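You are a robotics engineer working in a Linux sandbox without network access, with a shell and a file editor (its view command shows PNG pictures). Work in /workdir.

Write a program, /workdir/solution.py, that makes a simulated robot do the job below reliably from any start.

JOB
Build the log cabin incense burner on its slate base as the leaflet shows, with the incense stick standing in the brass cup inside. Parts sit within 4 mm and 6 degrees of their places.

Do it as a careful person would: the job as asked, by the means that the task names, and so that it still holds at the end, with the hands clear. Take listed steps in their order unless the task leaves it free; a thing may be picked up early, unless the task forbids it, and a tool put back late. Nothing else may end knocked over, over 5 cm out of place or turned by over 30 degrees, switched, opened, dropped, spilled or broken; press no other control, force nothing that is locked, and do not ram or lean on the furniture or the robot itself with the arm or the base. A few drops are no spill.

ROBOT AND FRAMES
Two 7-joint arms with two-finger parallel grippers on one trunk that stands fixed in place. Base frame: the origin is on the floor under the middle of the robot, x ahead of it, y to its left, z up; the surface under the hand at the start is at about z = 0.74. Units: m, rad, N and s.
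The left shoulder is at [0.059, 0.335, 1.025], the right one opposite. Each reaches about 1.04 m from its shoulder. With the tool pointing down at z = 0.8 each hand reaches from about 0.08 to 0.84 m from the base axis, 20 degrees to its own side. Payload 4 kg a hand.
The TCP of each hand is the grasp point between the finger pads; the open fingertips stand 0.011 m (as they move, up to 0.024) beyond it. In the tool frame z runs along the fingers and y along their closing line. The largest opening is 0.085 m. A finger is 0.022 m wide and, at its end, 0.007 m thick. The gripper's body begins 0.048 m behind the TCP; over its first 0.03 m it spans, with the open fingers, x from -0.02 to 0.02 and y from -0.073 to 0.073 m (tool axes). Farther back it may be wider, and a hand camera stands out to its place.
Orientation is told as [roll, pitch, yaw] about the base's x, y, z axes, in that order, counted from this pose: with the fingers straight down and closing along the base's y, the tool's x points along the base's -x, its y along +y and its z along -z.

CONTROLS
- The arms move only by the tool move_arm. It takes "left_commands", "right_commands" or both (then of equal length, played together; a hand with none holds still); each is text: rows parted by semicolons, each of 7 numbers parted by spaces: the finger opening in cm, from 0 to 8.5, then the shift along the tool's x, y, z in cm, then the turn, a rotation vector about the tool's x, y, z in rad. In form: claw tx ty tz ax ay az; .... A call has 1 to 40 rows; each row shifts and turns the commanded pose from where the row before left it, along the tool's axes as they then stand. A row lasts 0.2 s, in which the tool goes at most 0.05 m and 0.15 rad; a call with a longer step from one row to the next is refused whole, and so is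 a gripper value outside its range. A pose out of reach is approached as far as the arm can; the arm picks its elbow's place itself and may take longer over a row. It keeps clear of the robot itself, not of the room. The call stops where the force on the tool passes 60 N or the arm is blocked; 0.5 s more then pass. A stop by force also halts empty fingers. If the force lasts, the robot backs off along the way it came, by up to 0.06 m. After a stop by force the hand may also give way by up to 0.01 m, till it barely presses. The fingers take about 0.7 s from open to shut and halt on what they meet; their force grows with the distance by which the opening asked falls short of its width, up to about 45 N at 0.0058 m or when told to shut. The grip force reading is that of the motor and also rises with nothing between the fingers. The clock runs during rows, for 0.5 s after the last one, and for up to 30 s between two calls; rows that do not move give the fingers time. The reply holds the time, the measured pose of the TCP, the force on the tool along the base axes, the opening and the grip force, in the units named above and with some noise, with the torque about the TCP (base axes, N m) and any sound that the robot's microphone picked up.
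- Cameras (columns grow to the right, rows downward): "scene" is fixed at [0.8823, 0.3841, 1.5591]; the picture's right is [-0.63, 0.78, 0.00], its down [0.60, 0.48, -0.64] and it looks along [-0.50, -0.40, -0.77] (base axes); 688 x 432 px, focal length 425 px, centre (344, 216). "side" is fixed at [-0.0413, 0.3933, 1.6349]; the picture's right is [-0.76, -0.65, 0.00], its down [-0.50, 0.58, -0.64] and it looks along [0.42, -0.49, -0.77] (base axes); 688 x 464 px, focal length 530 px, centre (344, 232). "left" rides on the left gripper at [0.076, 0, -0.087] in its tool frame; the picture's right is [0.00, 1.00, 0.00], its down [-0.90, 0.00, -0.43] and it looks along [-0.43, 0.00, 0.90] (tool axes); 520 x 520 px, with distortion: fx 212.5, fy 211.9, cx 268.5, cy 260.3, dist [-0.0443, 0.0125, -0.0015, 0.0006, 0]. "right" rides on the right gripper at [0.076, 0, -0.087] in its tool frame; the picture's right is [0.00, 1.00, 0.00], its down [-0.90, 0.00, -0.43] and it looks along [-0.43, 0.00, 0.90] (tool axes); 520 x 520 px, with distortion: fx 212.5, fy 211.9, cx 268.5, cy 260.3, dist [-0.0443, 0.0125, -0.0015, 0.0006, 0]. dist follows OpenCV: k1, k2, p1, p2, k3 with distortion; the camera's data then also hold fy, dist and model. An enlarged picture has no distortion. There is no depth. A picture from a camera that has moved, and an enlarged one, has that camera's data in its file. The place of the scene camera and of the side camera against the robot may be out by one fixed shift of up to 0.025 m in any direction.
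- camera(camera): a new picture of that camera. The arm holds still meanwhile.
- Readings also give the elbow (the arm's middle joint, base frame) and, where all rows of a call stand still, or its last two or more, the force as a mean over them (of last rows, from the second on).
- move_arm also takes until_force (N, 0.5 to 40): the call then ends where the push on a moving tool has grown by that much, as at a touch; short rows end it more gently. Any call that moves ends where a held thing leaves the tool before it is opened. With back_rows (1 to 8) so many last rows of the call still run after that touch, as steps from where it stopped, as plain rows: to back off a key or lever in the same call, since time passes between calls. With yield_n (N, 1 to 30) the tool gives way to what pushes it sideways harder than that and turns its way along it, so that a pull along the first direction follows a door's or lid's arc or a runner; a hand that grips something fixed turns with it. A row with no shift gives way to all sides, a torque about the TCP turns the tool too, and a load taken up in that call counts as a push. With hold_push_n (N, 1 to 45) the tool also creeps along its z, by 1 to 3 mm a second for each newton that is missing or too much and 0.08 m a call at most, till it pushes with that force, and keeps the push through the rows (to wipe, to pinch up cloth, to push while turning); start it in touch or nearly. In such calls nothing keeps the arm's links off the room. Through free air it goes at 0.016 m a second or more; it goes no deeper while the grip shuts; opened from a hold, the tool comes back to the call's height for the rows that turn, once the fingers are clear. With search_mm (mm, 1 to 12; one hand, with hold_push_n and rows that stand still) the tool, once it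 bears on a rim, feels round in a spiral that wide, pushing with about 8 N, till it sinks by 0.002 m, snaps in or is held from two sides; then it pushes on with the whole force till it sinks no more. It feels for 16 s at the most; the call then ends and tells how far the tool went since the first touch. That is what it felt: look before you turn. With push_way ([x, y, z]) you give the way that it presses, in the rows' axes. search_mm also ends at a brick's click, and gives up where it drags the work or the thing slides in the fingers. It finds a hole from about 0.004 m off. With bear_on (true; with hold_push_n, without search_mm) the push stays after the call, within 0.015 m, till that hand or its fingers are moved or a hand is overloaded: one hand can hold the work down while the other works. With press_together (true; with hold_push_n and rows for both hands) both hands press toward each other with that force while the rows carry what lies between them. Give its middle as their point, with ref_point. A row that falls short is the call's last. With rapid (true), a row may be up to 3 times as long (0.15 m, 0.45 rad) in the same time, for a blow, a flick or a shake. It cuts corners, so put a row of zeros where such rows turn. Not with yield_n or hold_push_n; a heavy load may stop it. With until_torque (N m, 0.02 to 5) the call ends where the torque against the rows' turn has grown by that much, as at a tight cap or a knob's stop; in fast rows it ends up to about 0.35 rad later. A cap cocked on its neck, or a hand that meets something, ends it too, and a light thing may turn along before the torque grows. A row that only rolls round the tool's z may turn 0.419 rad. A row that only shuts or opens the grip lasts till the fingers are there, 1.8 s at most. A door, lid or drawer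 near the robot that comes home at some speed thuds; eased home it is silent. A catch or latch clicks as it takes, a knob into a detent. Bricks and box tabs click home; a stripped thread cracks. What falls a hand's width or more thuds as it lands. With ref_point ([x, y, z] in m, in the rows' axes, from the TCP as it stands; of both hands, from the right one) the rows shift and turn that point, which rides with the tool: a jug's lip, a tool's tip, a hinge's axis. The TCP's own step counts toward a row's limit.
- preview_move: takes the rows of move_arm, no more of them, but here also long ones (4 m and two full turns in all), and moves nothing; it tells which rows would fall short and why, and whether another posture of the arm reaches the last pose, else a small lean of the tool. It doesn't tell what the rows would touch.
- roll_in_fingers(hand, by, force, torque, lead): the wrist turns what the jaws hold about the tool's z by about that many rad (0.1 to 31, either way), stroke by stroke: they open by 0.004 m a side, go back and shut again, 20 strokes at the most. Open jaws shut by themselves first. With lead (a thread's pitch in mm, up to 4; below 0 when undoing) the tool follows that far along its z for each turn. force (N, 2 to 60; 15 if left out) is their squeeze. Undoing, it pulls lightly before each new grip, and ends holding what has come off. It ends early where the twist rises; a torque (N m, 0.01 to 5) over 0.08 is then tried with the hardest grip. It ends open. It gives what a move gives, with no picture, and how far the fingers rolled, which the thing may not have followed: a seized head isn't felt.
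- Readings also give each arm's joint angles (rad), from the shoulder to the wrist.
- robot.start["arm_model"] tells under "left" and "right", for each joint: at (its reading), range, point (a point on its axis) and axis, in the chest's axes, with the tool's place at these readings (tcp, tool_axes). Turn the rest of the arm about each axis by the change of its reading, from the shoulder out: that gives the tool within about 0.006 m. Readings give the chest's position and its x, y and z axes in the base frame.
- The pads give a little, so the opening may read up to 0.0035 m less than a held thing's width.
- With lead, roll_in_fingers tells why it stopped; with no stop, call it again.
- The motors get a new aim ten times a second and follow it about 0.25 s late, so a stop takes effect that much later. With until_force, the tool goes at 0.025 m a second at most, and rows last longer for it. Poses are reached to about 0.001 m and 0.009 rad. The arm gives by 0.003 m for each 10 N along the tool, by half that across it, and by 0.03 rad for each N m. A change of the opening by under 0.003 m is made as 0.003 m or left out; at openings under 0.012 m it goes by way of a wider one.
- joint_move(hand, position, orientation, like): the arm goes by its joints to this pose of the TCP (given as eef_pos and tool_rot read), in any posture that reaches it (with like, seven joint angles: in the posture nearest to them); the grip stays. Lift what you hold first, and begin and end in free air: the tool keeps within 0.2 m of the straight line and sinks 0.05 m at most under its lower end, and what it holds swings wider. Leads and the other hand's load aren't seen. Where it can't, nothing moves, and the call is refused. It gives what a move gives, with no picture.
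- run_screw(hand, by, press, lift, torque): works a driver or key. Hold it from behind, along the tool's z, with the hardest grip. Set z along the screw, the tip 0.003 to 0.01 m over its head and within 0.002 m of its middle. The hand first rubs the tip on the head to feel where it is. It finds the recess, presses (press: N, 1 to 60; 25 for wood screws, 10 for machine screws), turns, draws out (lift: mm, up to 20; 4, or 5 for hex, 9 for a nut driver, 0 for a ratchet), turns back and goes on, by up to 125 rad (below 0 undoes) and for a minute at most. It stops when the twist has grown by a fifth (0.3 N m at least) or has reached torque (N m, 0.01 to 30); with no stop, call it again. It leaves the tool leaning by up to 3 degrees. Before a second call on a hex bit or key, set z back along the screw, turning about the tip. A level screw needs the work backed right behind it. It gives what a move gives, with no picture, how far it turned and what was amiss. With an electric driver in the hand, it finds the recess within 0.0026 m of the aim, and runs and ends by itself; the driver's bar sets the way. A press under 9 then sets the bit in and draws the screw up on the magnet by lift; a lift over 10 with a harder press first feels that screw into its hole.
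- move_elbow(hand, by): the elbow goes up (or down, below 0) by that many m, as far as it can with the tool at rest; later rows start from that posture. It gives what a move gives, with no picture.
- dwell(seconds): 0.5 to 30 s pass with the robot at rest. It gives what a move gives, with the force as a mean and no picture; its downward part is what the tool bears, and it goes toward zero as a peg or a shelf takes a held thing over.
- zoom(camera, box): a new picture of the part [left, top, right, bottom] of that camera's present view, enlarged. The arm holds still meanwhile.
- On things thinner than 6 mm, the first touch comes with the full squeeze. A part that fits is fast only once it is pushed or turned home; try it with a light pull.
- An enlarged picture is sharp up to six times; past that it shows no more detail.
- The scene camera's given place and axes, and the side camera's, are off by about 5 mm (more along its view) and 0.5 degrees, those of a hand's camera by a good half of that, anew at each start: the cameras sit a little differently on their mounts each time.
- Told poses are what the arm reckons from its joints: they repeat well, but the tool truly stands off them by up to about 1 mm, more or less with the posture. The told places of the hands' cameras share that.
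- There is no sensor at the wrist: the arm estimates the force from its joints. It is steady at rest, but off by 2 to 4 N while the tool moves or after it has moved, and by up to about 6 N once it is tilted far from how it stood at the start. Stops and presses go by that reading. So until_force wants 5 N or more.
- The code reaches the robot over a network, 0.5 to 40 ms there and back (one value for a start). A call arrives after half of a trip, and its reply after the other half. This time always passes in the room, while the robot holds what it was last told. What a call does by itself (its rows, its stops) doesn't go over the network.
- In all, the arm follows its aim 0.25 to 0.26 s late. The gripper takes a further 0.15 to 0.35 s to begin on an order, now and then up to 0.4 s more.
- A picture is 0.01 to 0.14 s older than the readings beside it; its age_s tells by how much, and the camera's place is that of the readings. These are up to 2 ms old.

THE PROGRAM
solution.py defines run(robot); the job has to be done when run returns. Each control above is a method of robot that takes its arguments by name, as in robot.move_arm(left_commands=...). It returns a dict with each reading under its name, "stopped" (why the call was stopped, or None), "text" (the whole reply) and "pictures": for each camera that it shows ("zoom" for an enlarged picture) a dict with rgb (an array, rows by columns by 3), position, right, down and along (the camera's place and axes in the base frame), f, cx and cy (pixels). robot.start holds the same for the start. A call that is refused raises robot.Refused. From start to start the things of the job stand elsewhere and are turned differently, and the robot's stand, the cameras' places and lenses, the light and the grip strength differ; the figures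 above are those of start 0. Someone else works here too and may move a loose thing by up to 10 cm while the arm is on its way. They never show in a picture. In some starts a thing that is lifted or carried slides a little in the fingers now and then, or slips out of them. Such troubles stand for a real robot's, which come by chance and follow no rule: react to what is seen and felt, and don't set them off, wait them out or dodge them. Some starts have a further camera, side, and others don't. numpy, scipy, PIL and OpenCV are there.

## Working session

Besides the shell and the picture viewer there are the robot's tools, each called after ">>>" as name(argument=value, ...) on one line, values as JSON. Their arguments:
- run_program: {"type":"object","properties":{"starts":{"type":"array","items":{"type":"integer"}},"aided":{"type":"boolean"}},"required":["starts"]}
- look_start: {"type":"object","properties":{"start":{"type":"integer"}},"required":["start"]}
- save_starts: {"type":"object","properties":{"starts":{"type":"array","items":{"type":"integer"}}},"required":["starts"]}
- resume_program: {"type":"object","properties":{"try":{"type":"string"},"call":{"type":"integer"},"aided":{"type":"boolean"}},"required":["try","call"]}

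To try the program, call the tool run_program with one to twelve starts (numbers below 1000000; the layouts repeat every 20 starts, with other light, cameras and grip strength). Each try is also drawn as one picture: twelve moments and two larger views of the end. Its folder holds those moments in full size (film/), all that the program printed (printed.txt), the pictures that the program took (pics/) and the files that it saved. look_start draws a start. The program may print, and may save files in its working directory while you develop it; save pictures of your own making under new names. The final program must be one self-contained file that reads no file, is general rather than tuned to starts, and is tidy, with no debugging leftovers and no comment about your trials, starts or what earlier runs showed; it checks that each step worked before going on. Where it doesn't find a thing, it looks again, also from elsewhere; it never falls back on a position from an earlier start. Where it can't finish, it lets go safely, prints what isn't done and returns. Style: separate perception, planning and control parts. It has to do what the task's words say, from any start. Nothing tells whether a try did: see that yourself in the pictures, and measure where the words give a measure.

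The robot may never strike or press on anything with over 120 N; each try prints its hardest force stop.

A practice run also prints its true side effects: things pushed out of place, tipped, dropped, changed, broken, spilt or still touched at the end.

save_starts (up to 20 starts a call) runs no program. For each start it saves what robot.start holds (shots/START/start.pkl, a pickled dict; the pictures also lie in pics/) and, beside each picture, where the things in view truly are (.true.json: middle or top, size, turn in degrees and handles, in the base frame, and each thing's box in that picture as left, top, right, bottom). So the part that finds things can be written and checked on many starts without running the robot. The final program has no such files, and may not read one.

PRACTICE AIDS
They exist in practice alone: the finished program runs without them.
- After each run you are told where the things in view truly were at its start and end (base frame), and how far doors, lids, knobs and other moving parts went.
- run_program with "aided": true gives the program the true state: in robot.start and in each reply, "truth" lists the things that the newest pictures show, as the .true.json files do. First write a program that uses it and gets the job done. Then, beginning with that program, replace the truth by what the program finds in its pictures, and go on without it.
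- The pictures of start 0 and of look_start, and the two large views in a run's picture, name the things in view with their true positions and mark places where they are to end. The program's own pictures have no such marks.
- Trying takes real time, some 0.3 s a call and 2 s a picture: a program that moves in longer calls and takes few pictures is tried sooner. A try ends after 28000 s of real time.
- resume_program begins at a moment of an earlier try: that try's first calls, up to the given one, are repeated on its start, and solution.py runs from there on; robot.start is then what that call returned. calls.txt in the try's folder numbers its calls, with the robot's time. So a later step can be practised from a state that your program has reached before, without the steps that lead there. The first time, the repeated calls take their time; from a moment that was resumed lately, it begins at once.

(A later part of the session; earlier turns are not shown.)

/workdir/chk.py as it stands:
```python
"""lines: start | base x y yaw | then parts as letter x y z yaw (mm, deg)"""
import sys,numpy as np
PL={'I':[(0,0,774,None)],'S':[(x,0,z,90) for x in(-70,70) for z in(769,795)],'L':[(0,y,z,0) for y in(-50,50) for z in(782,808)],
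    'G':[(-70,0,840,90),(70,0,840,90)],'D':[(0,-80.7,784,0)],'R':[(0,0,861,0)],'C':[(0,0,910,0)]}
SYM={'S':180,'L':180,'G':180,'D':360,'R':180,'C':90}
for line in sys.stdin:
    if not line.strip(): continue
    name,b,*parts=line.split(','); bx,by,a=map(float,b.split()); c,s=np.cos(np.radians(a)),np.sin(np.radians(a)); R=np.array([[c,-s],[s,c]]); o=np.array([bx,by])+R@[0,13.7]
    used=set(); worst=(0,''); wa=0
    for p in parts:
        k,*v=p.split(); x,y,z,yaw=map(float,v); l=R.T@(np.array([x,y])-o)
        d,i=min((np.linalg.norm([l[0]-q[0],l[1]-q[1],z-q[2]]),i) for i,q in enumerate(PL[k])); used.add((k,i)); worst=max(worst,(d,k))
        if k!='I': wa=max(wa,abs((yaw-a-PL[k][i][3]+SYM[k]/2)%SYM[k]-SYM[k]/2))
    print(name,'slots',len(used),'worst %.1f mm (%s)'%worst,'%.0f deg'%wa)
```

>>> run_program(starts=[146,147,148,149,150,151,152,153,154,155,156,157])

```text
start 146: the program ran to its end; ended at 486 s after 307 calls; force stops 0; side effects: none; picture: runs/032_start146/film.png
truly, at the start (base frame, m): slate base middle [0.506, 0.064, 0.754], turned 13.0 degrees; incense stick middle [0.519, -0.117, 0.755], turned -152.0 degrees; short notched log middle [0.357, -0.426, 0.753], turned -153.0 degrees; long notched log middle [0.293, 0.383, 0.753], turned -91.0 degrees; short notched log middle [0.312, -0.158, 0.753], turned 3.0 degrees; long notched log middle [0.343, 0.348, 0.753], turned -88.0 degrees; short notched log middle [0.332, -0.25, 0.753], turned 2.0 degrees; long notched log middle [0.409, 0.382, 0.753], turned -86.0 degrees; short notched log middle [0.296, -0.322, 0.753], turned 2.0 degrees; long notched log middle [0.476, 0.344, 0.753], turned -97.0 degrees; cabin gable middle [0.572, 0.309, 0.772], turned 96.0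 degrees; cabin gable middle [0.717, 0.306, 0.772], turned 94.0 degrees; cabin doorway middle [0.267, -0.009, 0.768], turned 173.0 degrees; cabin roof middle [0.545, -0.252, 0.786], turned -87.0 degrees; stone chimney middle [0.306, 0.055, 0.757], turned -135.0 degrees; log cabin leaflet middle [0.791, -0.039, 0.873], turned -89.0 degrees
truly, at the end (base frame, m): slate base middle [0.506, 0.064, 0.754], turned 13.0 degrees; incense stick middle [0.503, 0.077, 0.774], turned -134.0 degrees; short notched log middle [0.435, 0.062, 0.795], turned -78.0 degrees; long notched log middle [0.493, 0.126, 0.808], turned -168.0 degrees; short notched log middle [0.571, 0.092, 0.769], turned 103.0 degrees; long notched log middle [0.515, 0.028, 0.808], turned -168.0 degrees; short notched log middle [0.435, 0.061, 0.769], turned -78.0 degrees; long notched log middle [0.493, 0.126, 0.782], turned 13.0 degrees; short notched log middle [0.572, 0.093, 0.795], turned 102.0 degrees; long notched log middle [0.514, 0.028, 0.782], turned -167.0 degrees; cabin gable middle [0.436, 0.062, 0.84], turned -78.0 degrees; cabin gable middle [0.572, 0.091, 0.84], turned 103.0 degrees; cabin doorway middle [0.52, -0.001, 0.784], turned 13.0 degrees; cabin roof middle [0.504, 0.077, 0.861], turned 12.0 degrees; stone chimney middle [0.504, 0.077, 0.91], turned -168.0 degrees
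the cabin is built
END t=486 real=1477 cpu=89 calls=307

start 147: the program ran to its end; ended at 475 s after 304 calls; force stops 0; side effects: none; picture: runs/032_start147/film.png
truly, at the start (base frame, m): slate base middle [0.557, -0.069, 0.754], turned 5.0 degrees; incense stick middle [0.313, 0.061, 0.755], turned -114.0 degrees; short notched log middle [0.362, -0.216, 0.753], turned -178.0 degrees; long notched log middle [0.322, 0.205, 0.753], turned -100.0 degrees; short notched log middle [0.432, -0.314, 0.753], turned 9.0 degrees; long notched log middle [0.389, 0.219, 0.753], turned -93.0 degrees; short notched log middle [0.44, -0.399, 0.753], turned 159.0 degrees; long notched log middle [0.458, 0.251, 0.753], turned -93.0 degrees; short notched log middle [0.399, -0.526, 0.753], turned -125.0 degrees; long notched log middle [0.513, 0.226, 0.753], turned -91.0 degrees; cabin gable middle [0.656, 0.353, 0.772], turned 15.0 degrees; cabin gable middle [0.613, 0.221, 0.772], turned -125.0 degrees; cabin doorway middle [0.377, 0.021, 0.768], turned 70.0 degrees; cabin roof middle [0.649, -0.329, 0.786], turned -82.0 degrees; stone chimney middle [0.363, -0.14, 0.757], turned -147.0 degrees; log cabin leaflet middle [0.84, 0.023, 0.873], turned -94.0 degrees
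truly, at the end (base frame, m): slate base middle [0.557, -0.069, 0.754], turned 5.0 degrees; incense stick middle [0.556, -0.056, 0.774], turned -80.0 degrees; short notched log middle [0.487, -0.062, 0.769], turned 95.0 degrees; long notched log middle [0.561, -0.106, 0.782], turned -175.0 degrees; short notched log middle [0.487, -0.062, 0.795], turned 95.0 degrees; long notched log middle [0.553, -0.006, 0.782], turned -175.0 degrees; short notched log middle [0.626, -0.05, 0.769], turned -85.0 degrees; long notched log middle [0.561, -0.107, 0.808], turned -175.0 degrees; short notched log middle [0.626, -0.05, 0.795], turned -85.0 degrees; long notched log middle [0.552, -0.007, 0.808], turned 5.0 degrees; cabin gable middle [0.488, -0.063, 0.84], turned -85.0 degrees; cabin gable middle [0.627, -0.051, 0.84], turned -85.0 degrees; cabin doorway middle [0.564, -0.136, 0.784], turned 5.0 degrees; cabin roof middle [0.557, -0.057, 0.861], turned 5.0 degrees; stone chimney middle [0.557, -0.057, 0.91], turned -175.0 degrees
the cabin is built
END t=475 real=1405 cpu=92 calls=304

start 148: the program ran to its end; ended at 449 s after 298 calls; force stops 0; side effects: none; picture: runs/032_start148/film.png
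truly, at the start (base frame, m): slate base middle [0.664, -0.098, 0.754], turned -89.0 degrees; incense stick middle [0.369, 0.088, 0.755], turned -26.0 degrees; short notched log middle [0.44, -0.24, 0.753], turned 0.0 degrees; long notched log middle [0.359, 0.292, 0.753], turned -94.0 degrees; short notched log middle [0.384, -0.468, 0.753], turned -105.0 degrees; long notched log middle [0.427, 0.212, 0.753], turned -94.0 degrees; short notched log middle [0.462, -0.338, 0.753], turned -162.0 degrees; long notched log middle [0.421, -0.072, 0.753], turned -157.0 degrees; short notched log middle [0.522, -0.484, 0.753], turned 115.0 degrees; long notched log middle [0.584, 0.114, 0.753], turned 170.0 degrees; cabin gable middle [0.677, 0.264, 0.772], turned 23.0 degrees; cabin gable middle [0.737, 0.128, 0.772], turned -99.0 degrees; cabin doorway middle [0.433, 0.078, 0.768], turned -162.0 degrees; cabin roof middle [0.673, -0.361, 0.786], turned -87.0 degrees; stone chimney middle [0.436, -0.182, 0.757], turned -74.0 degrees
truly, at the end (base frame, m): slate base middle [0.664, -0.098, 0.754], turned -89.0 degrees; incense stick middle [0.678, -0.098, 0.774], turned -86.0 degrees; short notched log middle [0.676, -0.028, 0.769], turned 1.0 degrees; long notched log middle [0.728, -0.096, 0.808], turned -89.0 degrees; short notched log middle [0.677, -0.027, 0.795], turned -179.0 degrees; long notched log middle [0.628, -0.097, 0.808], turned -89.0 degrees; short notched log middle [0.678, -0.167, 0.795], turned -179.0 degrees; long notched log middle [0.628, -0.098, 0.782], turned 91.0 degrees; short notched log middle [0.678, -0.168, 0.769], turned -179.0 degrees; long notched log middle [0.728, -0.097, 0.782], turned -89.0 degrees; cabin gable middle [0.676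, -0.026, 0.84], turned 0.0 degrees; cabin gable middle [0.679, -0.167, 0.84], turned 1.0 degrees; cabin doorway middle [0.597, -0.098, 0.784], turned -89.0 degrees; cabin roof middle [0.677, -0.098, 0.861], turned -89.0 degrees; stone chimney middle [0.677, -0.097, 0.91], turned -89.0 degrees
the cabin is built
END t=449 real=1341 cpu=73 calls=298

start 149: the program ran to its end; ended at 470 s after 306 calls; force stops 0; side effects: none; picture: runs/032_start149/film.png
truly, at the start (base frame, m): slate base middle [0.519, -0.059, 0.754], turned 84.0 degrees; incense stick middle [0.381, -0.243, 0.755], turned 70.0 degrees; short notched log middle [0.494, -0.226, 0.753], turned -11.0 degrees; long notched log middle [0.334, 0.229, 0.753], turned -86.0 degrees; short notched log middle [0.398, -0.296, 0.753], turned 1.0 degrees; long notched log middle [0.39, 0.26, 0.753], turned -90.0 degrees; short notched log middle [0.435, -0.372, 0.753], turned -178.0 degrees; long notched log middle [0.693, 0.015, 0.753], turned 100.0 degrees; short notched log middle [0.455, -0.552, 0.753], turned 130.0 degrees; long notched log middle [0.494, 0.258, 0.753], turned -129.0 degrees; cabin gable middle [0.608, 0.156, 0.772], turned 90.0 degrees; cabin gable middle [0.704, 0.292, 0.772], turned -142.0 degrees; cabin doorway middle [0.308, 0.087, 0.768], turned 90.0 degrees; cabin roof middle [0.724, -0.401, 0.786], turned 21.0 degrees; stone chimney middle [0.318, -0.083, 0.757], turned 167.0 degrees; log cabin leaflet middle [0.86, -0.039, 0.873], turned -93.0 degrees
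truly, at the end (base frame, m): slate base middle [0.519, -0.059, 0.754], turned 84.0 degrees; incense stick middle [0.506, -0.059, 0.774], turned 94.0 degrees; short notched log middle [0.512, 0.012, 0.769], turned -6.0 degrees; long notched log middle [0.456, -0.053, 0.782], turned -95.0 degrees; short notched log middle [0.513, 0.012, 0.795], turned -5.0 degrees; long notched log middle [0.556, -0.062, 0.782], turned -95.0 degrees; short notched log middle [0.5, -0.128, 0.795], turned 174.0 degrees; long notched log middle [0.456, -0.053, 0.808], turned 84.0 degrees; short notched log middle [0.499, -0.128, 0.769], turned 174.0 degrees; long notched log middle [0.555, -0.063, 0.808], turned -95.0 degrees; cabin gable middle [0.499, -0.128, 0.84], turned -6.0 degrees; cabin gable middle [0.512, 0.012, 0.84], turned 174.0 degrees; cabin doorway middle [0.586, -0.066, 0.784], turned 85.0 degrees; cabin roof middle [0.506, -0.058, 0.861], turned 85.0 degrees; stone chimney middle [0.506, -0.057, 0.91], turned 85.0 degrees
the cabin is built
END t=470 real=1389 cpu=91 calls=306

start 150: the program ran to its end; ended at 448 s after 298 calls; force stops 0; side effects: none; picture: runs/032_start150/film.png
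truly, at the start (base frame, m): slate base middle [0.572, -0.05, 0.754], turned -90.0 degrees; incense stick middle [0.697, -0.18, 0.755], turned -158.0 degrees; short notched log middle [0.343, 0.016, 0.753], turned -80.0 degrees; long notched log middle [0.364, 0.276, 0.753], turned 88.0 degrees; short notched log middle [0.652, -0.265, 0.753], turned -155.0 degrees; long notched log middle [0.428, 0.355, 0.753], turned -97.0 degrees; short notched log middle [0.44, -0.292, 0.753], turned -35.0 degrees; long notched log middle [0.511, 0.195, 0.753], turned 86.0 degrees; short notched log middle [0.421, -0.481, 0.753], turned 128.0 degrees; long notched log middle [0.58, 0.239, 0.753], turned -96.0 degrees; cabin gable middle [0.67, 0.159, 0.772], turned 61.0 degrees; cabin gable middle [0.802, 0.316, 0.772], turned -5.0 degrees; cabin doorway middle [0.437, 0.16, 0.768], turned -139.0 degrees; cabin roof middle [0.688, -0.465, 0.786], turned -177.0 degrees; stone chimney middle [0.422, -0.114, 0.757], turned -32.0 degrees; log cabin leaflet middle [0.875, -0.084, 0.873], turned -93.0 degrees
truly, at the end (base frame, m): slate base middle [0.571, -0.05, 0.754], turned -90.0 degrees; incense stick middle [0.585, -0.05, 0.774], turned -140.0 degrees; short notched log middle [0.585, 0.02, 0.769], turned -180.0 degrees; long notched log middle [0.636, -0.05, 0.782], turned 90.0 degrees; short notched log middle [0.585, -0.12, 0.769], turned -180.0 degrees; long notched log middle [0.636, -0.05, 0.808], turned -90.0 degrees; short notched log middle [0.586, 0.02, 0.795], turned 0.0 degrees; long notched log middle [0.535, -0.05, 0.782], turned 90.0 degrees; short notched log middle [0.585, -0.12, 0.795], turned 180.0 degrees; long notched log middle [0.536, -0.05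, 0.808], turned -90.0 degrees; cabin gable middle [0.586, 0.02, 0.84], turned 0.0 degrees; cabin gable middle [0.586, -0.12, 0.84], turned 0.0 degrees; cabin doorway middle [0.506, -0.05, 0.784], turned -90.0 degrees; cabin roof middle [0.586, -0.05, 0.861], turned -90.0 degrees; stone chimney middle [0.586, -0.05, 0.91], turned 0.0 degrees
the cabin is built
END t=448 real=1374 cpu=77 calls=298

start 151: the program ran to its end; ended at 449 s after 300 calls; force stops 0; side effects: none; picture: runs/032_start151/film.png
truly, at the start (base frame, m): slate base middle [0.574, -0.065, 0.754], turned 87.0 degrees; incense stick middle [0.427, -0.117, 0.755], turned 24.0 degrees; short notched log middle [0.479, -0.227, 0.753], turned 10.0 degrees; long notched log middle [0.377, 0.227, 0.753], turned -92.0 degrees; short notched log middle [0.419, -0.294, 0.753], turned 7.0 degrees; long notched log middle [0.442, 0.254, 0.753], turned -96.0 degrees; short notched log middle [0.489, -0.403, 0.753], turned 2.0 degrees; long notched log middle [0.509, 0.239, 0.753], turned -97.0 degrees; short notched log middle [0.444, -0.48, 0.753], turned 171.0 degrees; long notched log middle [0.61, 0.2, 0.753], turned -86.0 degrees; cabin gable middle [0.704, 0.158, 0.772], turned 73.0 degrees; cabin gable middle [0.735, -0.015, 0.772], turned 66.0 degrees; cabin doorway middle [0.396, 0.014, 0.768], turned 34.0 degrees; cabin roof middle [0.706, -0.387, 0.786], turned 168.0 degrees; stone chimney middle [0.338, -0.063, 0.757], turned 105.0 degrees
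truly, at the end (base frame, m): slate base middle [0.574, -0.065, 0.754], turned 87.0 degrees; incense stick middle [0.561, -0.065, 0.774], turned 50.0 degrees; short notched log middle [0.564, 0.005, 0.769], turned -3.0 degrees; long notched log middle [0.511, -0.062, 0.782], turned -93.0 degrees; short notched log middle [0.565, 0.005, 0.795], turned -3.0 degrees; long notched log middle [0.611, -0.068, 0.808], turned -93.0 degrees; short notched log middle [0.557, -0.134, 0.769], turned -3.0 degrees; long notched log middle [0.611, -0.067, 0.782], turned -93.0 degrees; short notched log middle [0.557, -0.134, 0.795], turned 177.0 degrees; long notched log middle [0.51, -0.062, 0.808], turned -93.0 degrees; cabin gable middle [0.564, 0.006, 0.84], turned 177.0 degrees; cabin gable middle [0.557, -0.134, 0.84], turned -3.0 degrees; cabin doorway middle [0.641, -0.068, 0.784], turned 87.0 degrees; cabin roof middle [0.561, -0.064, 0.861], turned -93.0 degrees; stone chimney middle [0.561, -0.064, 0.91], turned 87.0 degrees
the cabin is built
END t=449 real=1369 cpu=73 calls=300

start 152: the program ran to its end; ended at 438 s after 298 calls; force stops 0; side effects: none; picture: runs/032_start152/film.png
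truly, at the start (base frame, m): slate base middle [0.464, -0.085, 0.754], turned -94.0 degrees; incense stick middle [0.282, -0.14, 0.755], turned 93.0 degrees; short notched log middle [0.334, -0.237, 0.753], turned 2.0 degrees; long notched log middle [0.269, 0.218, 0.753], turned -95.0 degrees; short notched log middle [0.329, -0.309, 0.753], turned -167.0 degrees; long notched log middle [0.336, 0.235, 0.753], turned -97.0 degrees; short notched log middle [0.401, -0.51, 0.753], turned 95.0 degrees; long notched log middle [0.392, 0.19, 0.753], turned -90.0 degrees; short notched log middle [0.307, -0.527, 0.753], turned -74.0 degrees; long notched log middle [0.529, 0.2, 0.753], turned -148.0 degrees; cabin gable middle [0.633, -0.036, 0.772], turned 92.0 degrees; cabin gable middle [0.787, 0.228, 0.772], turned 78.0 degrees; cabin doorway middle [0.312, 0.068, 0.768], turned -86.0 degrees; cabin roof middle [0.54, -0.365, 0.786], turned -89.0 degrees; stone chimney middle [0.292, -0.022, 0.757], turned 30.0 degrees; log cabin leaflet middle [0.781, -0.129, 0.873], turned -94.0 degrees
truly, at the end (base frame, m): slate base middle [0.464, -0.085, 0.754], turned -94.0 degrees; incense stick middle [0.477, -0.087, 0.774], turned 122.0 degrees; short notched log middle [0.482, -0.017, 0.769], turned -4.0 degrees; long notched log middle [0.527, -0.09, 0.782], turned -94.0 degrees; short notched log middle [0.482, -0.016, 0.795], turned 176.0 degrees; long notched log middle [0.427, -0.083, 0.808], turned -94.0 degrees; short notched log middle [0.473, -0.156, 0.769], turned 176.0 degrees; long notched log middle [0.428, -0.083, 0.782], turned -94.0 degrees; short notched log middle [0.472, -0.156, 0.795], turned -4.0 degrees; long notched log middle [0.527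, -0.09, 0.808], turned -94.0 degrees; cabin gable middle [0.483, -0.017, 0.84], turned -4.0 degrees; cabin gable middle [0.473, -0.157, 0.84], turned -4.0 degrees; cabin doorway middle [0.397, -0.081, 0.784], turned -94.0 degrees; cabin roof middle [0.478, -0.086, 0.861], turned -94.0 degrees; stone chimney middle [0.478, -0.086, 0.91], turned -4.0 degrees
the cabin is built
END t=438 real=1342 cpu=73 calls=298

start 153: the program ran to its end; ended at 443 s after 302 calls; force stops 0; side effects: none; picture: runs/032_start153/film.png
truly, at the start (base frame, m): slate base middle [0.472, 0.05, 0.754], turned -90.0 degrees; incense stick middle [0.334, -0.262, 0.755], turned 76.0 degrees; short notched log middle [0.318, 0.038, 0.753], turned 104.0 degrees; long notched log middle [0.278, 0.344, 0.753], turned -76.0 degrees; short notched log middle [0.315, -0.212, 0.753], turned 3.0 degrees; long notched log middle [0.353, 0.324, 0.753], turned -94.0 degrees; short notched log middle [0.551, -0.132, 0.753], turned -153.0 degrees; long notched log middle [0.404, 0.334, 0.753], turned -92.0 degrees; short notched log middle [0.414, -0.402, 0.753], turned -34.0 degrees; long notched log middle [0.657, 0.358, 0.753], turned 67.0 degrees; cabin gable middle [0.506, 0.422, 0.772], turned 77.0 degrees; cabin gable middle [0.628, 0.06, 0.772], turned 91.0 degrees; cabin doorway middle [0.565, 0.275, 0.768], turned -74.0 degrees; cabin roof middle [0.624, -0.335, 0.786], turned 112.0 degrees; stone chimney middle [0.296, 0.182, 0.757], turned 42.0 degrees; log cabin leaflet middle [0.79, 0.028, 0.873], turned -86.0 degrees
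truly, at the end (base frame, m): slate base middle [0.472, 0.05, 0.754], turned -90.0 degrees; incense stick middle [0.486, 0.05, 0.774], turned 117.0 degrees; short notched log middle [0.485, 0.12, 0.795], turned 180.0 degrees; long notched log middle [0.535, 0.05, 0.808], turned -90.0 degrees; short notched log middle [0.485, 0.12, 0.769], turned 0.0 degrees; long notched log middle [0.435, 0.05, 0.808], turned -90.0 degrees; short notched log middle [0.485, -0.02, 0.769], turned -180.0 degrees; long notched log middle [0.435, 0.05, 0.782], turned -90.0 degrees; short notched log middle [0.485, -0.02, 0.795], turned 0.0 degrees; long notched log middle [0.535, 0.05, 0.782], turned 90.0 degrees; cabin gable middle [0.485, -0.02, 0.84], turned 0.0 degrees; cabin gable middle [0.485, 0.12, 0.84], turned 0.0 degrees; cabin doorway middle [0.404, 0.05, 0.784], turned -90.0 degrees; cabin roof middle [0.485, 0.05, 0.861], turned 90.0 degrees; stone chimney middle [0.485, 0.05, 0.91], turned 0.0 degrees
the cabin is built
END t=443 real=1325 cpu=75 calls=302

start 154: the program ran to its end; ended at 509 s after 320 calls; force stops 0; side effects: none; picture: runs/032_start154/film.png
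truly, at the start (base frame, m): slate base middle [0.524, 0.039, 0.754], turned -89.0 degrees; incense stick middle [0.691, 0.093, 0.755], turned 12.0 degrees; short notched log middle [0.601, -0.391, 0.753], turned 90.0 degrees; long notched log middle [0.341, 0.254, 0.753], turned -84.0 degrees; short notched log middle [0.456, -0.209, 0.753], turned 8.0 degrees; long notched log middle [0.601, 0.435, 0.753], turned 87.0 degrees; short notched log middle [0.384, -0.409, 0.753], turned -111.0 degrees; long notched log middle [0.415, 0.318, 0.753], turned -95.0 degrees; short notched log middle [0.496, -0.124, 0.753], turned -167.0 degrees; long notched log middle [0.517, 0.387, 0.753], turned 106.0 degrees; cabin gable middle [0.705, 0.277, 0.772], turned 80.0 degrees; cabin gable middle [0.648, 0.316, 0.772], turned -90.0 degrees; cabin doorway middle [0.356, -0.085, 0.768], turned 81.0 degrees; cabin roof middle [0.725, -0.284, 0.786], turned -93.0 degrees; stone chimney middle [0.328, 0.028, 0.757], turned -17.0 degrees
truly, at the end (base frame, m): slate base middle [0.524, 0.039, 0.754], turned -89.0 degrees; incense stick middle [0.538, 0.039, 0.774], turned 34.0 degrees; short notched log middle [0.537, 0.109, 0.795], turned -179.0 degrees; long notched log middle [0.487, 0.039, 0.808], turned -90.0 degrees; short notched log middle [0.537, 0.109, 0.769], turned 0.0 degrees; long notched log middle [0.588, 0.04, 0.782], turned 91.0 degrees; short notched log middle [0.538, -0.031, 0.795], turned 1.0 degrees; long notched log middle [0.588, 0.04, 0.808], turned -89.0 degrees; short notched log middle [0.538, -0.031, 0.769], turned -179.0 degrees; long notched log middle [0.488, 0.038, 0.782], turned 91.0 degrees; cabin gable middle [0.538, -0.031, 0.84],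 turned 1.0 degrees; cabin gable middle [0.537, 0.11, 0.84], turned -179.0 degrees; cabin doorway middle [0.457, 0.038, 0.784], turned -89.0 degrees; cabin roof middle [0.538, 0.039, 0.861], turned -89.0 degrees; stone chimney middle [0.538, 0.039, 0.91], turned -89.0 degrees
the short log is not where it was; looking again
the cabin is built
END t=509 real=1484 cpu=98 calls=320

start 155: the program ran to its end; ended at 673 s after 406 calls; force stops 0; side effects: none; picture: runs/032_start155/film.png
truly, at the start (base frame, m): slate base middle [0.53, -0.046, 0.754], turned 179.0 degrees; incense stick middle [0.31, -0.037, 0.755], turned 82.0 degrees; short notched log middle [0.524, -0.239, 0.753], turned -166.0 degrees; long notched log middle [0.28, 0.23, 0.753], turned -90.0 degrees; short notched log middle [0.337, -0.324, 0.753], turned 1.0 degrees; long notched log middle [0.229, 0.229, 0.753], turned 90.0 degrees; short notched log middle [0.316, -0.368, 0.753], turned 0.0 degrees; long notched log middle [0.402, 0.183, 0.753], turned -94.0 degrees; short notched log middle [0.445, -0.491, 0.753], turned 67.0 degrees; long notched log middle [0.345, 0.256, 0.753], turned 93.0 degrees; cabin gable middle [0.465, 0.214, 0.772], turned 84.0 degrees; cabin gable middle [0.611, 0.267, 0.772], turned 39.0 degrees; cabin doorway middle [0.29, -0.186, 0.768], turned -35.0 degrees; cabin roof middle [0.648, -0.382, 0.786], turned -1.0 degrees; stone chimney middle [0.341, -0.121, 0.757], turned 126.0 degrees; log cabin leaflet middle [0.78, -0.056, 0.873], turned -85.0 degrees
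truly, at the end (base frame, m): slate base middle [0.53, -0.046, 0.754], turned 179.0 degrees; incense stick middle [0.53, -0.059, 0.774], turned 118.0 degrees; short notched log middle [0.6, -0.061, 0.769], turned -91.0 degrees; long notched log middle [0.529, -0.109, 0.808], turned 179.0 degrees; short notched log middle [0.46, -0.057, 0.795], turned 89.0 degrees; long notched log middle [0.531, -0.009, 0.808], turned -1.0 degrees; short notched log middle [0.6, -0.061, 0.795], turned 89.0 degrees; long notched log middle [0.532, -0.009, 0.782], turned 179.0 degrees; short notched log middle [0.46, -0.058, 0.769], turned 89.0 degrees; long notched log middle [0.529, -0.109, 0.782], turned -1.0 degrees; cabin gable middle [0.46, -0.057, 0.84], turned 89.0 degrees; cabin gable middle [0.6, -0.06, 0.84], turned -91.0 degrees; cabin doorway middle [0.532, 0.021, 0.784], turned 178.0 degrees; cabin roof middle [0.53, -0.058, 0.861], turned -1.0 degrees; stone chimney middle [0.53, -0.059, 0.91], turned 89.0 degrees
the doorway has turned too far in the fingers; looking again
the doorway slipped out of the fingers; looking again
the roof is not where it was; looking again
the cabin is built
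END t=673 real=1771 cpu=141 calls=406

start 156: the program ran to its end; ended at 466 s after 302 calls; force stops 0; side effects: none; picture: runs/032_start156/film.png
truly, at the start (base frame, m): slate base middle [0.622, 0.061, 0.754], turned -15.0 degrees; incense stick middle [0.441, 0.03, 0.755], turned 81.0 degrees; short notched log middle [0.472, -0.129, 0.753], turned 1.0 degrees; long notched log middle [0.423, 0.239, 0.753], turned -103.0 degrees; short notched log middle [0.477, -0.244, 0.753], turned 13.0 degrees; long notched log middle [0.502, 0.324, 0.753], turned -85.0 degrees; short notched log middle [0.446, -0.306, 0.753], turned -178.0 degrees; long notched log middle [0.559, 0.308, 0.753], turned -89.0 degrees; short notched log middle [0.515, -0.426, 0.753], turned -24.0 degrees; long notched log middle [0.652, 0.388, 0.753], turned 82.0 degrees; cabin gable middle [0.712, 0.313, 0.772], turned -93.0 degrees; cabin gable middle [0.822, 0.407, 0.772], turned -19.0 degrees; cabin doorway middle [0.424, -0.074, 0.768], turned -160.0 degrees; cabin roof middle [0.688, -0.211, 0.786], turned -81.0 degrees; stone chimney middle [0.417, 0.096, 0.757], turned -34.0 degrees
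truly, at the end (base frame, m): slate base middle [0.622, 0.061, 0.754], turned -15.0 degrees; incense stick middle [0.626, 0.073, 0.774], turned 112.0 degrees; short notched log middle [0.558, 0.092, 0.769], turned 75.0 degrees; long notched log middle [0.639, 0.122, 0.808], turned 165.0 degrees; short notched log middle [0.693, 0.055, 0.769], turned -105.0 degrees; long notched log middle [0.613, 0.025, 0.808], turned 165.0 degrees; short notched log middle [0.693, 0.055, 0.795], turned 75.0 degrees; long notched log middle [0.638, 0.121, 0.782], turned -15.0 degrees; short notched log middle [0.558, 0.092, 0.795], turned 75.0 degrees; long notched log middle [0.613, 0.025, 0.782], turned -15.0 degrees; cabin gable middle [0.558, 0.091, 0.84], turned -105.0 degrees; cabin gable middle [0.694, 0.055, 0.84], turned -105.0 degrees; cabin doorway middle [0.605, -0.004, 0.784], turned -15.0 degrees; cabin roof middle [0.626, 0.073, 0.861], turned -15.0 degrees; stone chimney middle [0.626, 0.073, 0.91], turned -15.0 degrees
the cabin is built
END t=466 real=1412 cpu=71 calls=302

start 157: the program ran to its end; ended at 578 s after 353 calls; force stops 0; side effects: none; picture: runs/032_start157/film.png
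truly, at the start (base frame, m): slate base middle [0.524, -0.015, 0.754], turned 152.0 degrees; incense stick middle [0.3, -0.021, 0.755], turned -75.0 degrees; short notched log middle [0.376, -0.208, 0.753], turned 0.0 degrees; long notched log middle [0.306, 0.217, 0.753], turned -90.0 degrees; short notched log middle [0.373, -0.263, 0.753], turned 169.0 degrees; long notched log middle [0.385, 0.302, 0.753], turned -79.0 degrees; short notched log middle [0.496, -0.345, 0.753], turned 82.0 degrees; long notched log middle [0.457, 0.399, 0.753], turned 84.0 degrees; short notched log middle [0.391, -0.392, 0.753], turned -95.0 degrees; long notched log middle [0.518, 0.351, 0.753], turned 93.0 degrees; cabin gable middle [0.604, 0.222, 0.772], turned -68.0 degrees; cabin gable middle [0.763, 0.343, 0.772], turned 16.0 degrees; cabin doorway middle [0.316, -0.097, 0.768], turned -60.0 degrees; cabin roof middle [0.701, -0.37, 0.786], turned -166.0 degrees; stone chimney middle [0.489, 0.203, 0.757], turned -48.0 degrees
truly, at the end (base frame, m): slate base middle [0.524, -0.015, 0.754], turned 152.0 degrees; incense stick middle [0.519, -0.027, 0.774], turned -48.0 degrees; short notched log middle [0.581, -0.06, 0.769], turned 62.0 degrees; long notched log middle [0.496, -0.071, 0.808], turned 152.0 degrees; short notched log middle [0.581, -0.059, 0.795], turned -118.0 degrees; long notched log middle [0.543, 0.018, 0.808], turned 152.0 degrees; short notched log middle [0.457, 0.006, 0.769], turned -118.0 degrees; long notched log middle [0.496, -0.071, 0.782], turned -28.0 degrees; short notched log middle [0.457, 0.006, 0.795], turned 62.0 degrees; long notched log middle [0.543, 0.017, 0.782], turned 152.0 degrees; cabin gable middle [0.457, 0.006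, 0.84], turned -118.0 degrees; cabin gable middle [0.581, -0.059, 0.84], turned -118.0 degrees; cabin doorway middle [0.556, 0.044, 0.784], turned 152.0 degrees; cabin roof middle [0.52, -0.027, 0.861], turned 152.0 degrees; stone chimney middle [0.521, -0.027, 0.91], turned -28.0 degrees
the short log is not where it was; looking again
the long log slipped out of the fingers; looking again
the cabin is built
END t=578 real=1638 cpu=129 calls=353
```

```bash
cd /workdir; python3 chk.py <<'E'
146,506 64 13,I 503 77 774 0,S 435 62 795 -78,L 493 126 808 -168,S 571 92 769 103,L 515 28 808 -168,S 435 61 769 -78,L 493 126 782 13,S 572 93 795 102,L 514 28 782 -167,G 436 62 840 -78,G 572 91 840 103,D 520 -1 784 13,R 504 77 861 12,C 504 77 910 -168
147,557 -69 5,I 556 -56 774 0,S 487 -62 769 95,L 561 -106 782 -175,S 487 -62 795 95,L 553 -6 782 -175,S 626 -50 769 -85,L 561 -107 808 -175,S 626 -50 795 -85,L 552 -7 808 5,G 488 -63 840 -85,G 627 -51 840 -85,D 564 -136 784 5,R 557 -57 861 5,C 557 -57 910 -175
148,664 -98 -89,I 678 -98 774 0,S 676 -28 769 1,L 728 -96 808 -89,S 677 -27 795 -179,L 628 -97 808 -89,S 678 -167 795 -179,L 628 -98 782 91,S 678 -168 769 -179,L 728 -97 782 -89,G 676 -26 840 0,G 679 -167 840 1,D 597 -98 784 -89,R 677 -98 861 -89,C 677 -97 910 -89
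149,519 -59 84,I 506 -59 774 0,S 512 12 769 -6,L 456 -53 782 -95,S 513 12 795 -5,L 556 -62 782 -95,S 500 -128 795 174,L 456 -53 808 84,S 499 -128 769 174,L 555 -63 808 -95,G 499 -128 840 -6,G 512 12 840 174,D 586 -66 784 85,R 506 -58 861 85,C 506 -57 910 85
150,571 -50 -90,I 585 -50 774 0,S 585 20 769 -180,L 636 -50 782 90,S 585 -120 769 -180,L 636 -50 808 -90,S 586 20 795 0,L 535 -50 782 90,S 585 -120 795 180,L 536 -50 808 -90,G 586 20 840 0,G 586 -120 840 0,D 506 -50 784 -90,R 586 -50 861 -90,C 586 -50 910 0
151,574 -65 87,I 561 -65 774 0,S 564 5 769 -3,L 511 -62 782 -93,S 565 5 795 -3,L 611 -68 808 -93,S 557 -134 769 -3,L 611 -67 782 -93,S 557 -134 795 177,L 510 -62 808 -93,G 564 6 840 177,G 557 -134 840 -3,D 641 -68 784 87,R 561 -64 861 -93,C 561 -64 910 87
152,464 -85 -94,I 477 -87 774 0,S 482 -17 769 -4,L 527 -90 782 -94,S 482 -16 795 176,L 427 -83 808 -94,S 473 -156 769 176,L 428 -83 782 -94,S 472 -156 795 -4,L 527 -90 808 -94,G 483 -17 840 -4,G 473 -157 840 -4,D 397 -81 784 -94,R 478 -86 861 -94,C 478 -86 910 -4
153,472 50 -90,I 486 50 774 0,S 485 120 795 180,L 535 50 808 -90,S 485 120 769 0,L 435 50 808 -90,S 485 -20 769 -180,L 435 50 782 -90,S 485 -20 795 0,L 535 50 782 90,G 485 -20 840 0,G 485 120 840 0,D 404 50 784 -90,R 485 50 861 90,C 485 50 910 0
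154,524 39 -89,I 538 39 774 0,S 537 109 795 -179,L 487 39 808 -90,S 537 109 769 0,L 588 40 782 91,S 538 -31 795 1,L 588 40 808 -89,S 538 -31 769 -179,L 488 38 782 91,G 538 -31 840 1,G 537 110 840 -179,D 457 38 784 -89,R 538 39 861 -89,C 538 39 910 -89
155,530 -46 179,I 530 -59 774 0,S 600 -61 769 -91,L 529 -109 808 179,S 460 -57 795 89,L 531 -9 808 -1,S 600 -61 795 89,L 532 -9 782 179,S 460 -58 769 89,L 529 -109 782 -1,G 460 -57 840 89,G 600 -60 840 -91,D 532 21 784 178,R 530 -58 861 -1,C 530 -59 910 89
156,622 61 -15,I 626 73 774 0,S 558 92 769 75,L 639 122 808 165,S 693 55 769 -105,L 613 25 808 165,S 693 55 795 75,L 638 121 782 -15,S 558 92 795 75,L 613 25 782 -15,G 558 91 840 -105,G 694 55 840 -105,D 605 -4 784 -15,R 626 73 861 -15,C 626 73 910 -15
157,524 -15 152,I 519 -27 774 0,S 581 -60 769 62,L 496 -71 808 152,S 581 -59 795 -118,L 543 18 808 152,S 457 6 769 -118,L 496 -71 782 -28,S 457 6 795 62,L 543 17 782 152,G 457 6 840 -118,G 581 -59 840 -118,D 556 44 784 152,R 520 -27 861 152,C 521 -27 910 -28
E
grep "TROUBLE\|UNWIND\|unwound\|PUSH\|HANDOVER\|move.*False" runs/032_*/trace.txt | cut -c1-190; grep -n "long log\|built\|roof\|chimney" runs/032_start157/trace.txt | tail -22 | cut -c1-170
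```

```text
146 slots 14 worst 2.3 mm (G) 1 deg
147 slots 14 worst 2.5 mm (G) 0 deg
148 slots 14 worst 1.8 mm (G) 1 deg
149 slots 14 worst 2.1 mm (S) 1 deg
150 slots 14 worst 2.0 mm (D) 0 deg
151 slots 14 worst 1.3 mm (L) 0 deg
152 slots 14 worst 1.2 mm (I) 0 deg
153 slots 14 worst 1.0 mm (D) 0 deg
154 slots 14 worst 1.0 mm (S) 1 deg
155 slots 14 worst 1.7 mm (R) 1 deg
156 slots 14 worst 1.6 mm (L) 0 deg
157 slots 14 worst 3.4 mm (C) 0 deg
runs/032_start152/trace.txt: 159.6 #96   move right False stopped in row 3 (right hand): the force on the tool changed by as much as was asked; the  left [-0.6 -0.3 -1.7] 0.2deg F [-0.5 0.2 
runs/032_start153/trace.txt:  93.9 #44   move left False stopped in row 3 (left hand): the force on the tool changed by as much as was asked; the c left [-0.7 0.2 -6.8] 0.6deg F [-0.2 0.4 -1
runs/032_start154/trace.txt: 101.9 #51 TROUBLE the short log is not where it was [496 -125 755] 13.4s after grasp []
runs/032_start155/trace.txt: 315.5 #196 TROUBLE the doorway has turned too far in the fingers [530 21 908] 13.9s after grasp []
runs/032_start155/trace.txt: 321.5 #200   move left False stopped in row 1 (left hand): the force on the tool changed by as much as was asked; the c left [0.0 -0.3 -2.1] 0.3deg F [-0.7 1.7 3
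runs/032_start155/trace.txt: 370.6 #230 TROUBLE the doorway slipped out of the fingers [569 118 878] 1.8s after grasp ['stopped in row 5 (left hand): the held thing left the tool; the comman
runs/032_start155/trace.txt: 574.9 #345 TROUBLE the roof is not where it was [647 -382 739] 52.5s after grasp []
runs/032_start156/trace.txt:   4.8 #1 UNWIND left [-1.47 0.52 -1.02 1.40 0.44 1.47 0.99]
runs/032_start156/trace.txt:   8.4 #2 unwound joint_move [-0.79 0.34 0.10 1.42 -0.04 1.39 1.42] None
runs/032_start157/trace.txt: 121.3 #68 TROUBLE the short log is not where it was [375 -263 753] 17.3s after grasp []
runs/032_start157/trace.txt: 194.3 #110 TROUBLE the long log slipped out of the fingers [308 215 837] 1.6s after grasp ['stopped in row 5 (right hand): the held thing left the tool; the comm
287: 534.0 #318    fit fit_with_ret roof s0.93 n203 d [-0.1 -0.0 3.6] [-0.0 0.0 0.2]
289: 536.2 #321    fit sight_load roof s0.95 n217 d [-0.0 0.0 0.2] [0.0 0.1 0.0]
290: 536.2 #321    fit sight_load roof s0.95 n216 d [-0.0 0.0 0.2] [0.0 0.1 0.0]
291: 536.2 #321    fit fit_with_ret roof s0.95 n217 d [-0.0 0.0 0.2] [0.0 0.1 0.0]
295: 541.2 #326    explain roof 0.96 [521 -27 863] rNone up[0.00 0.02 1.00];
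296: 541.2 #326 PICK 0s right chimney 0.79 [491 203 757] r0; of 48 z [0.00 0.00 -1.00] open 46 cost 0.6
297: 544.6 #328    fit fit_with_ret chimney s0.99 n252 d [-1.7 -0.7 0.3] [-0.0 -0.0 1.4]
298: 546.4 #330    fit fit_with_ret chimney s0.98 n496 d [-0.0 -0.3 0.8] [-0.0 -0.0 -0.1]
301: 550.1 #333    fit sight_load chimney s0.91 n347 d [-0.0 0.2 -0.5] [0.0 0.4 -0.2]
302: 550.1 #333    fit sight_load chimney s0.91 n345 d [-0.0 0.2 -0.5] [0.0 0.4 -0.2]
303: 550.1 #333    fit fit_with_ret chimney s0.91 n348 d [-0.0 0.2 -0.5] [-0.0 0.4 -0.3]
304: 556.1 #335    fit sight_load chimney s0.94 n278 d [-0.0 0.0 -0.0] [-0.0 -0.1 -0.0]
305: 556.1 #335    fit sight_load chimney s0.94 n279 d [-0.0 0.0 -0.0] [-0.0 -0.1 -0.0]
306: 556.1 #335    fit fit_with_ret chimney s0.94 n278 d [-0.0 0.0 -0.0] [-0.0 -0.1 -0.0]
307: 556.1 #336    fit follow_cabin roof s0.74 n296 d [0.2 0.3 -0.9] [0.1 -0.3 -0.3]
308: 557.9 #338    fit sight_load chimney s0.95 n288 d [0.0 0.0 -0.0] [-0.0 -0.0 -0.0]
309: 557.9 #338    fit sight_load chimney s0.96 n293 d [0.0 0.0 -0.0] [-0.0 -0.0 -0.0]
310: 557.9 #338    fit fit_with_ret chimney s0.96 n292 d [0.0 0.0 -0.0] [-0.0 -0.0 -0.0]
311: 557.9 #339    fit follow_cabin roof s0.89 n268 d [0.1 -0.2 -0.5] [0.2 -0.2 -0.0]
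313: 562.8 #343    fit follow_cabin roof s0.91 n266 d [-0.0 0.2 -0.2] [-0.0 -0.0 0.1]
314: 562.8 #343    explain chimney 0.95 [521 -26 911] rNone up[0.00 0.01 1.00];
317: 573.1 #352 reviewed 1s built 14 missing []
```

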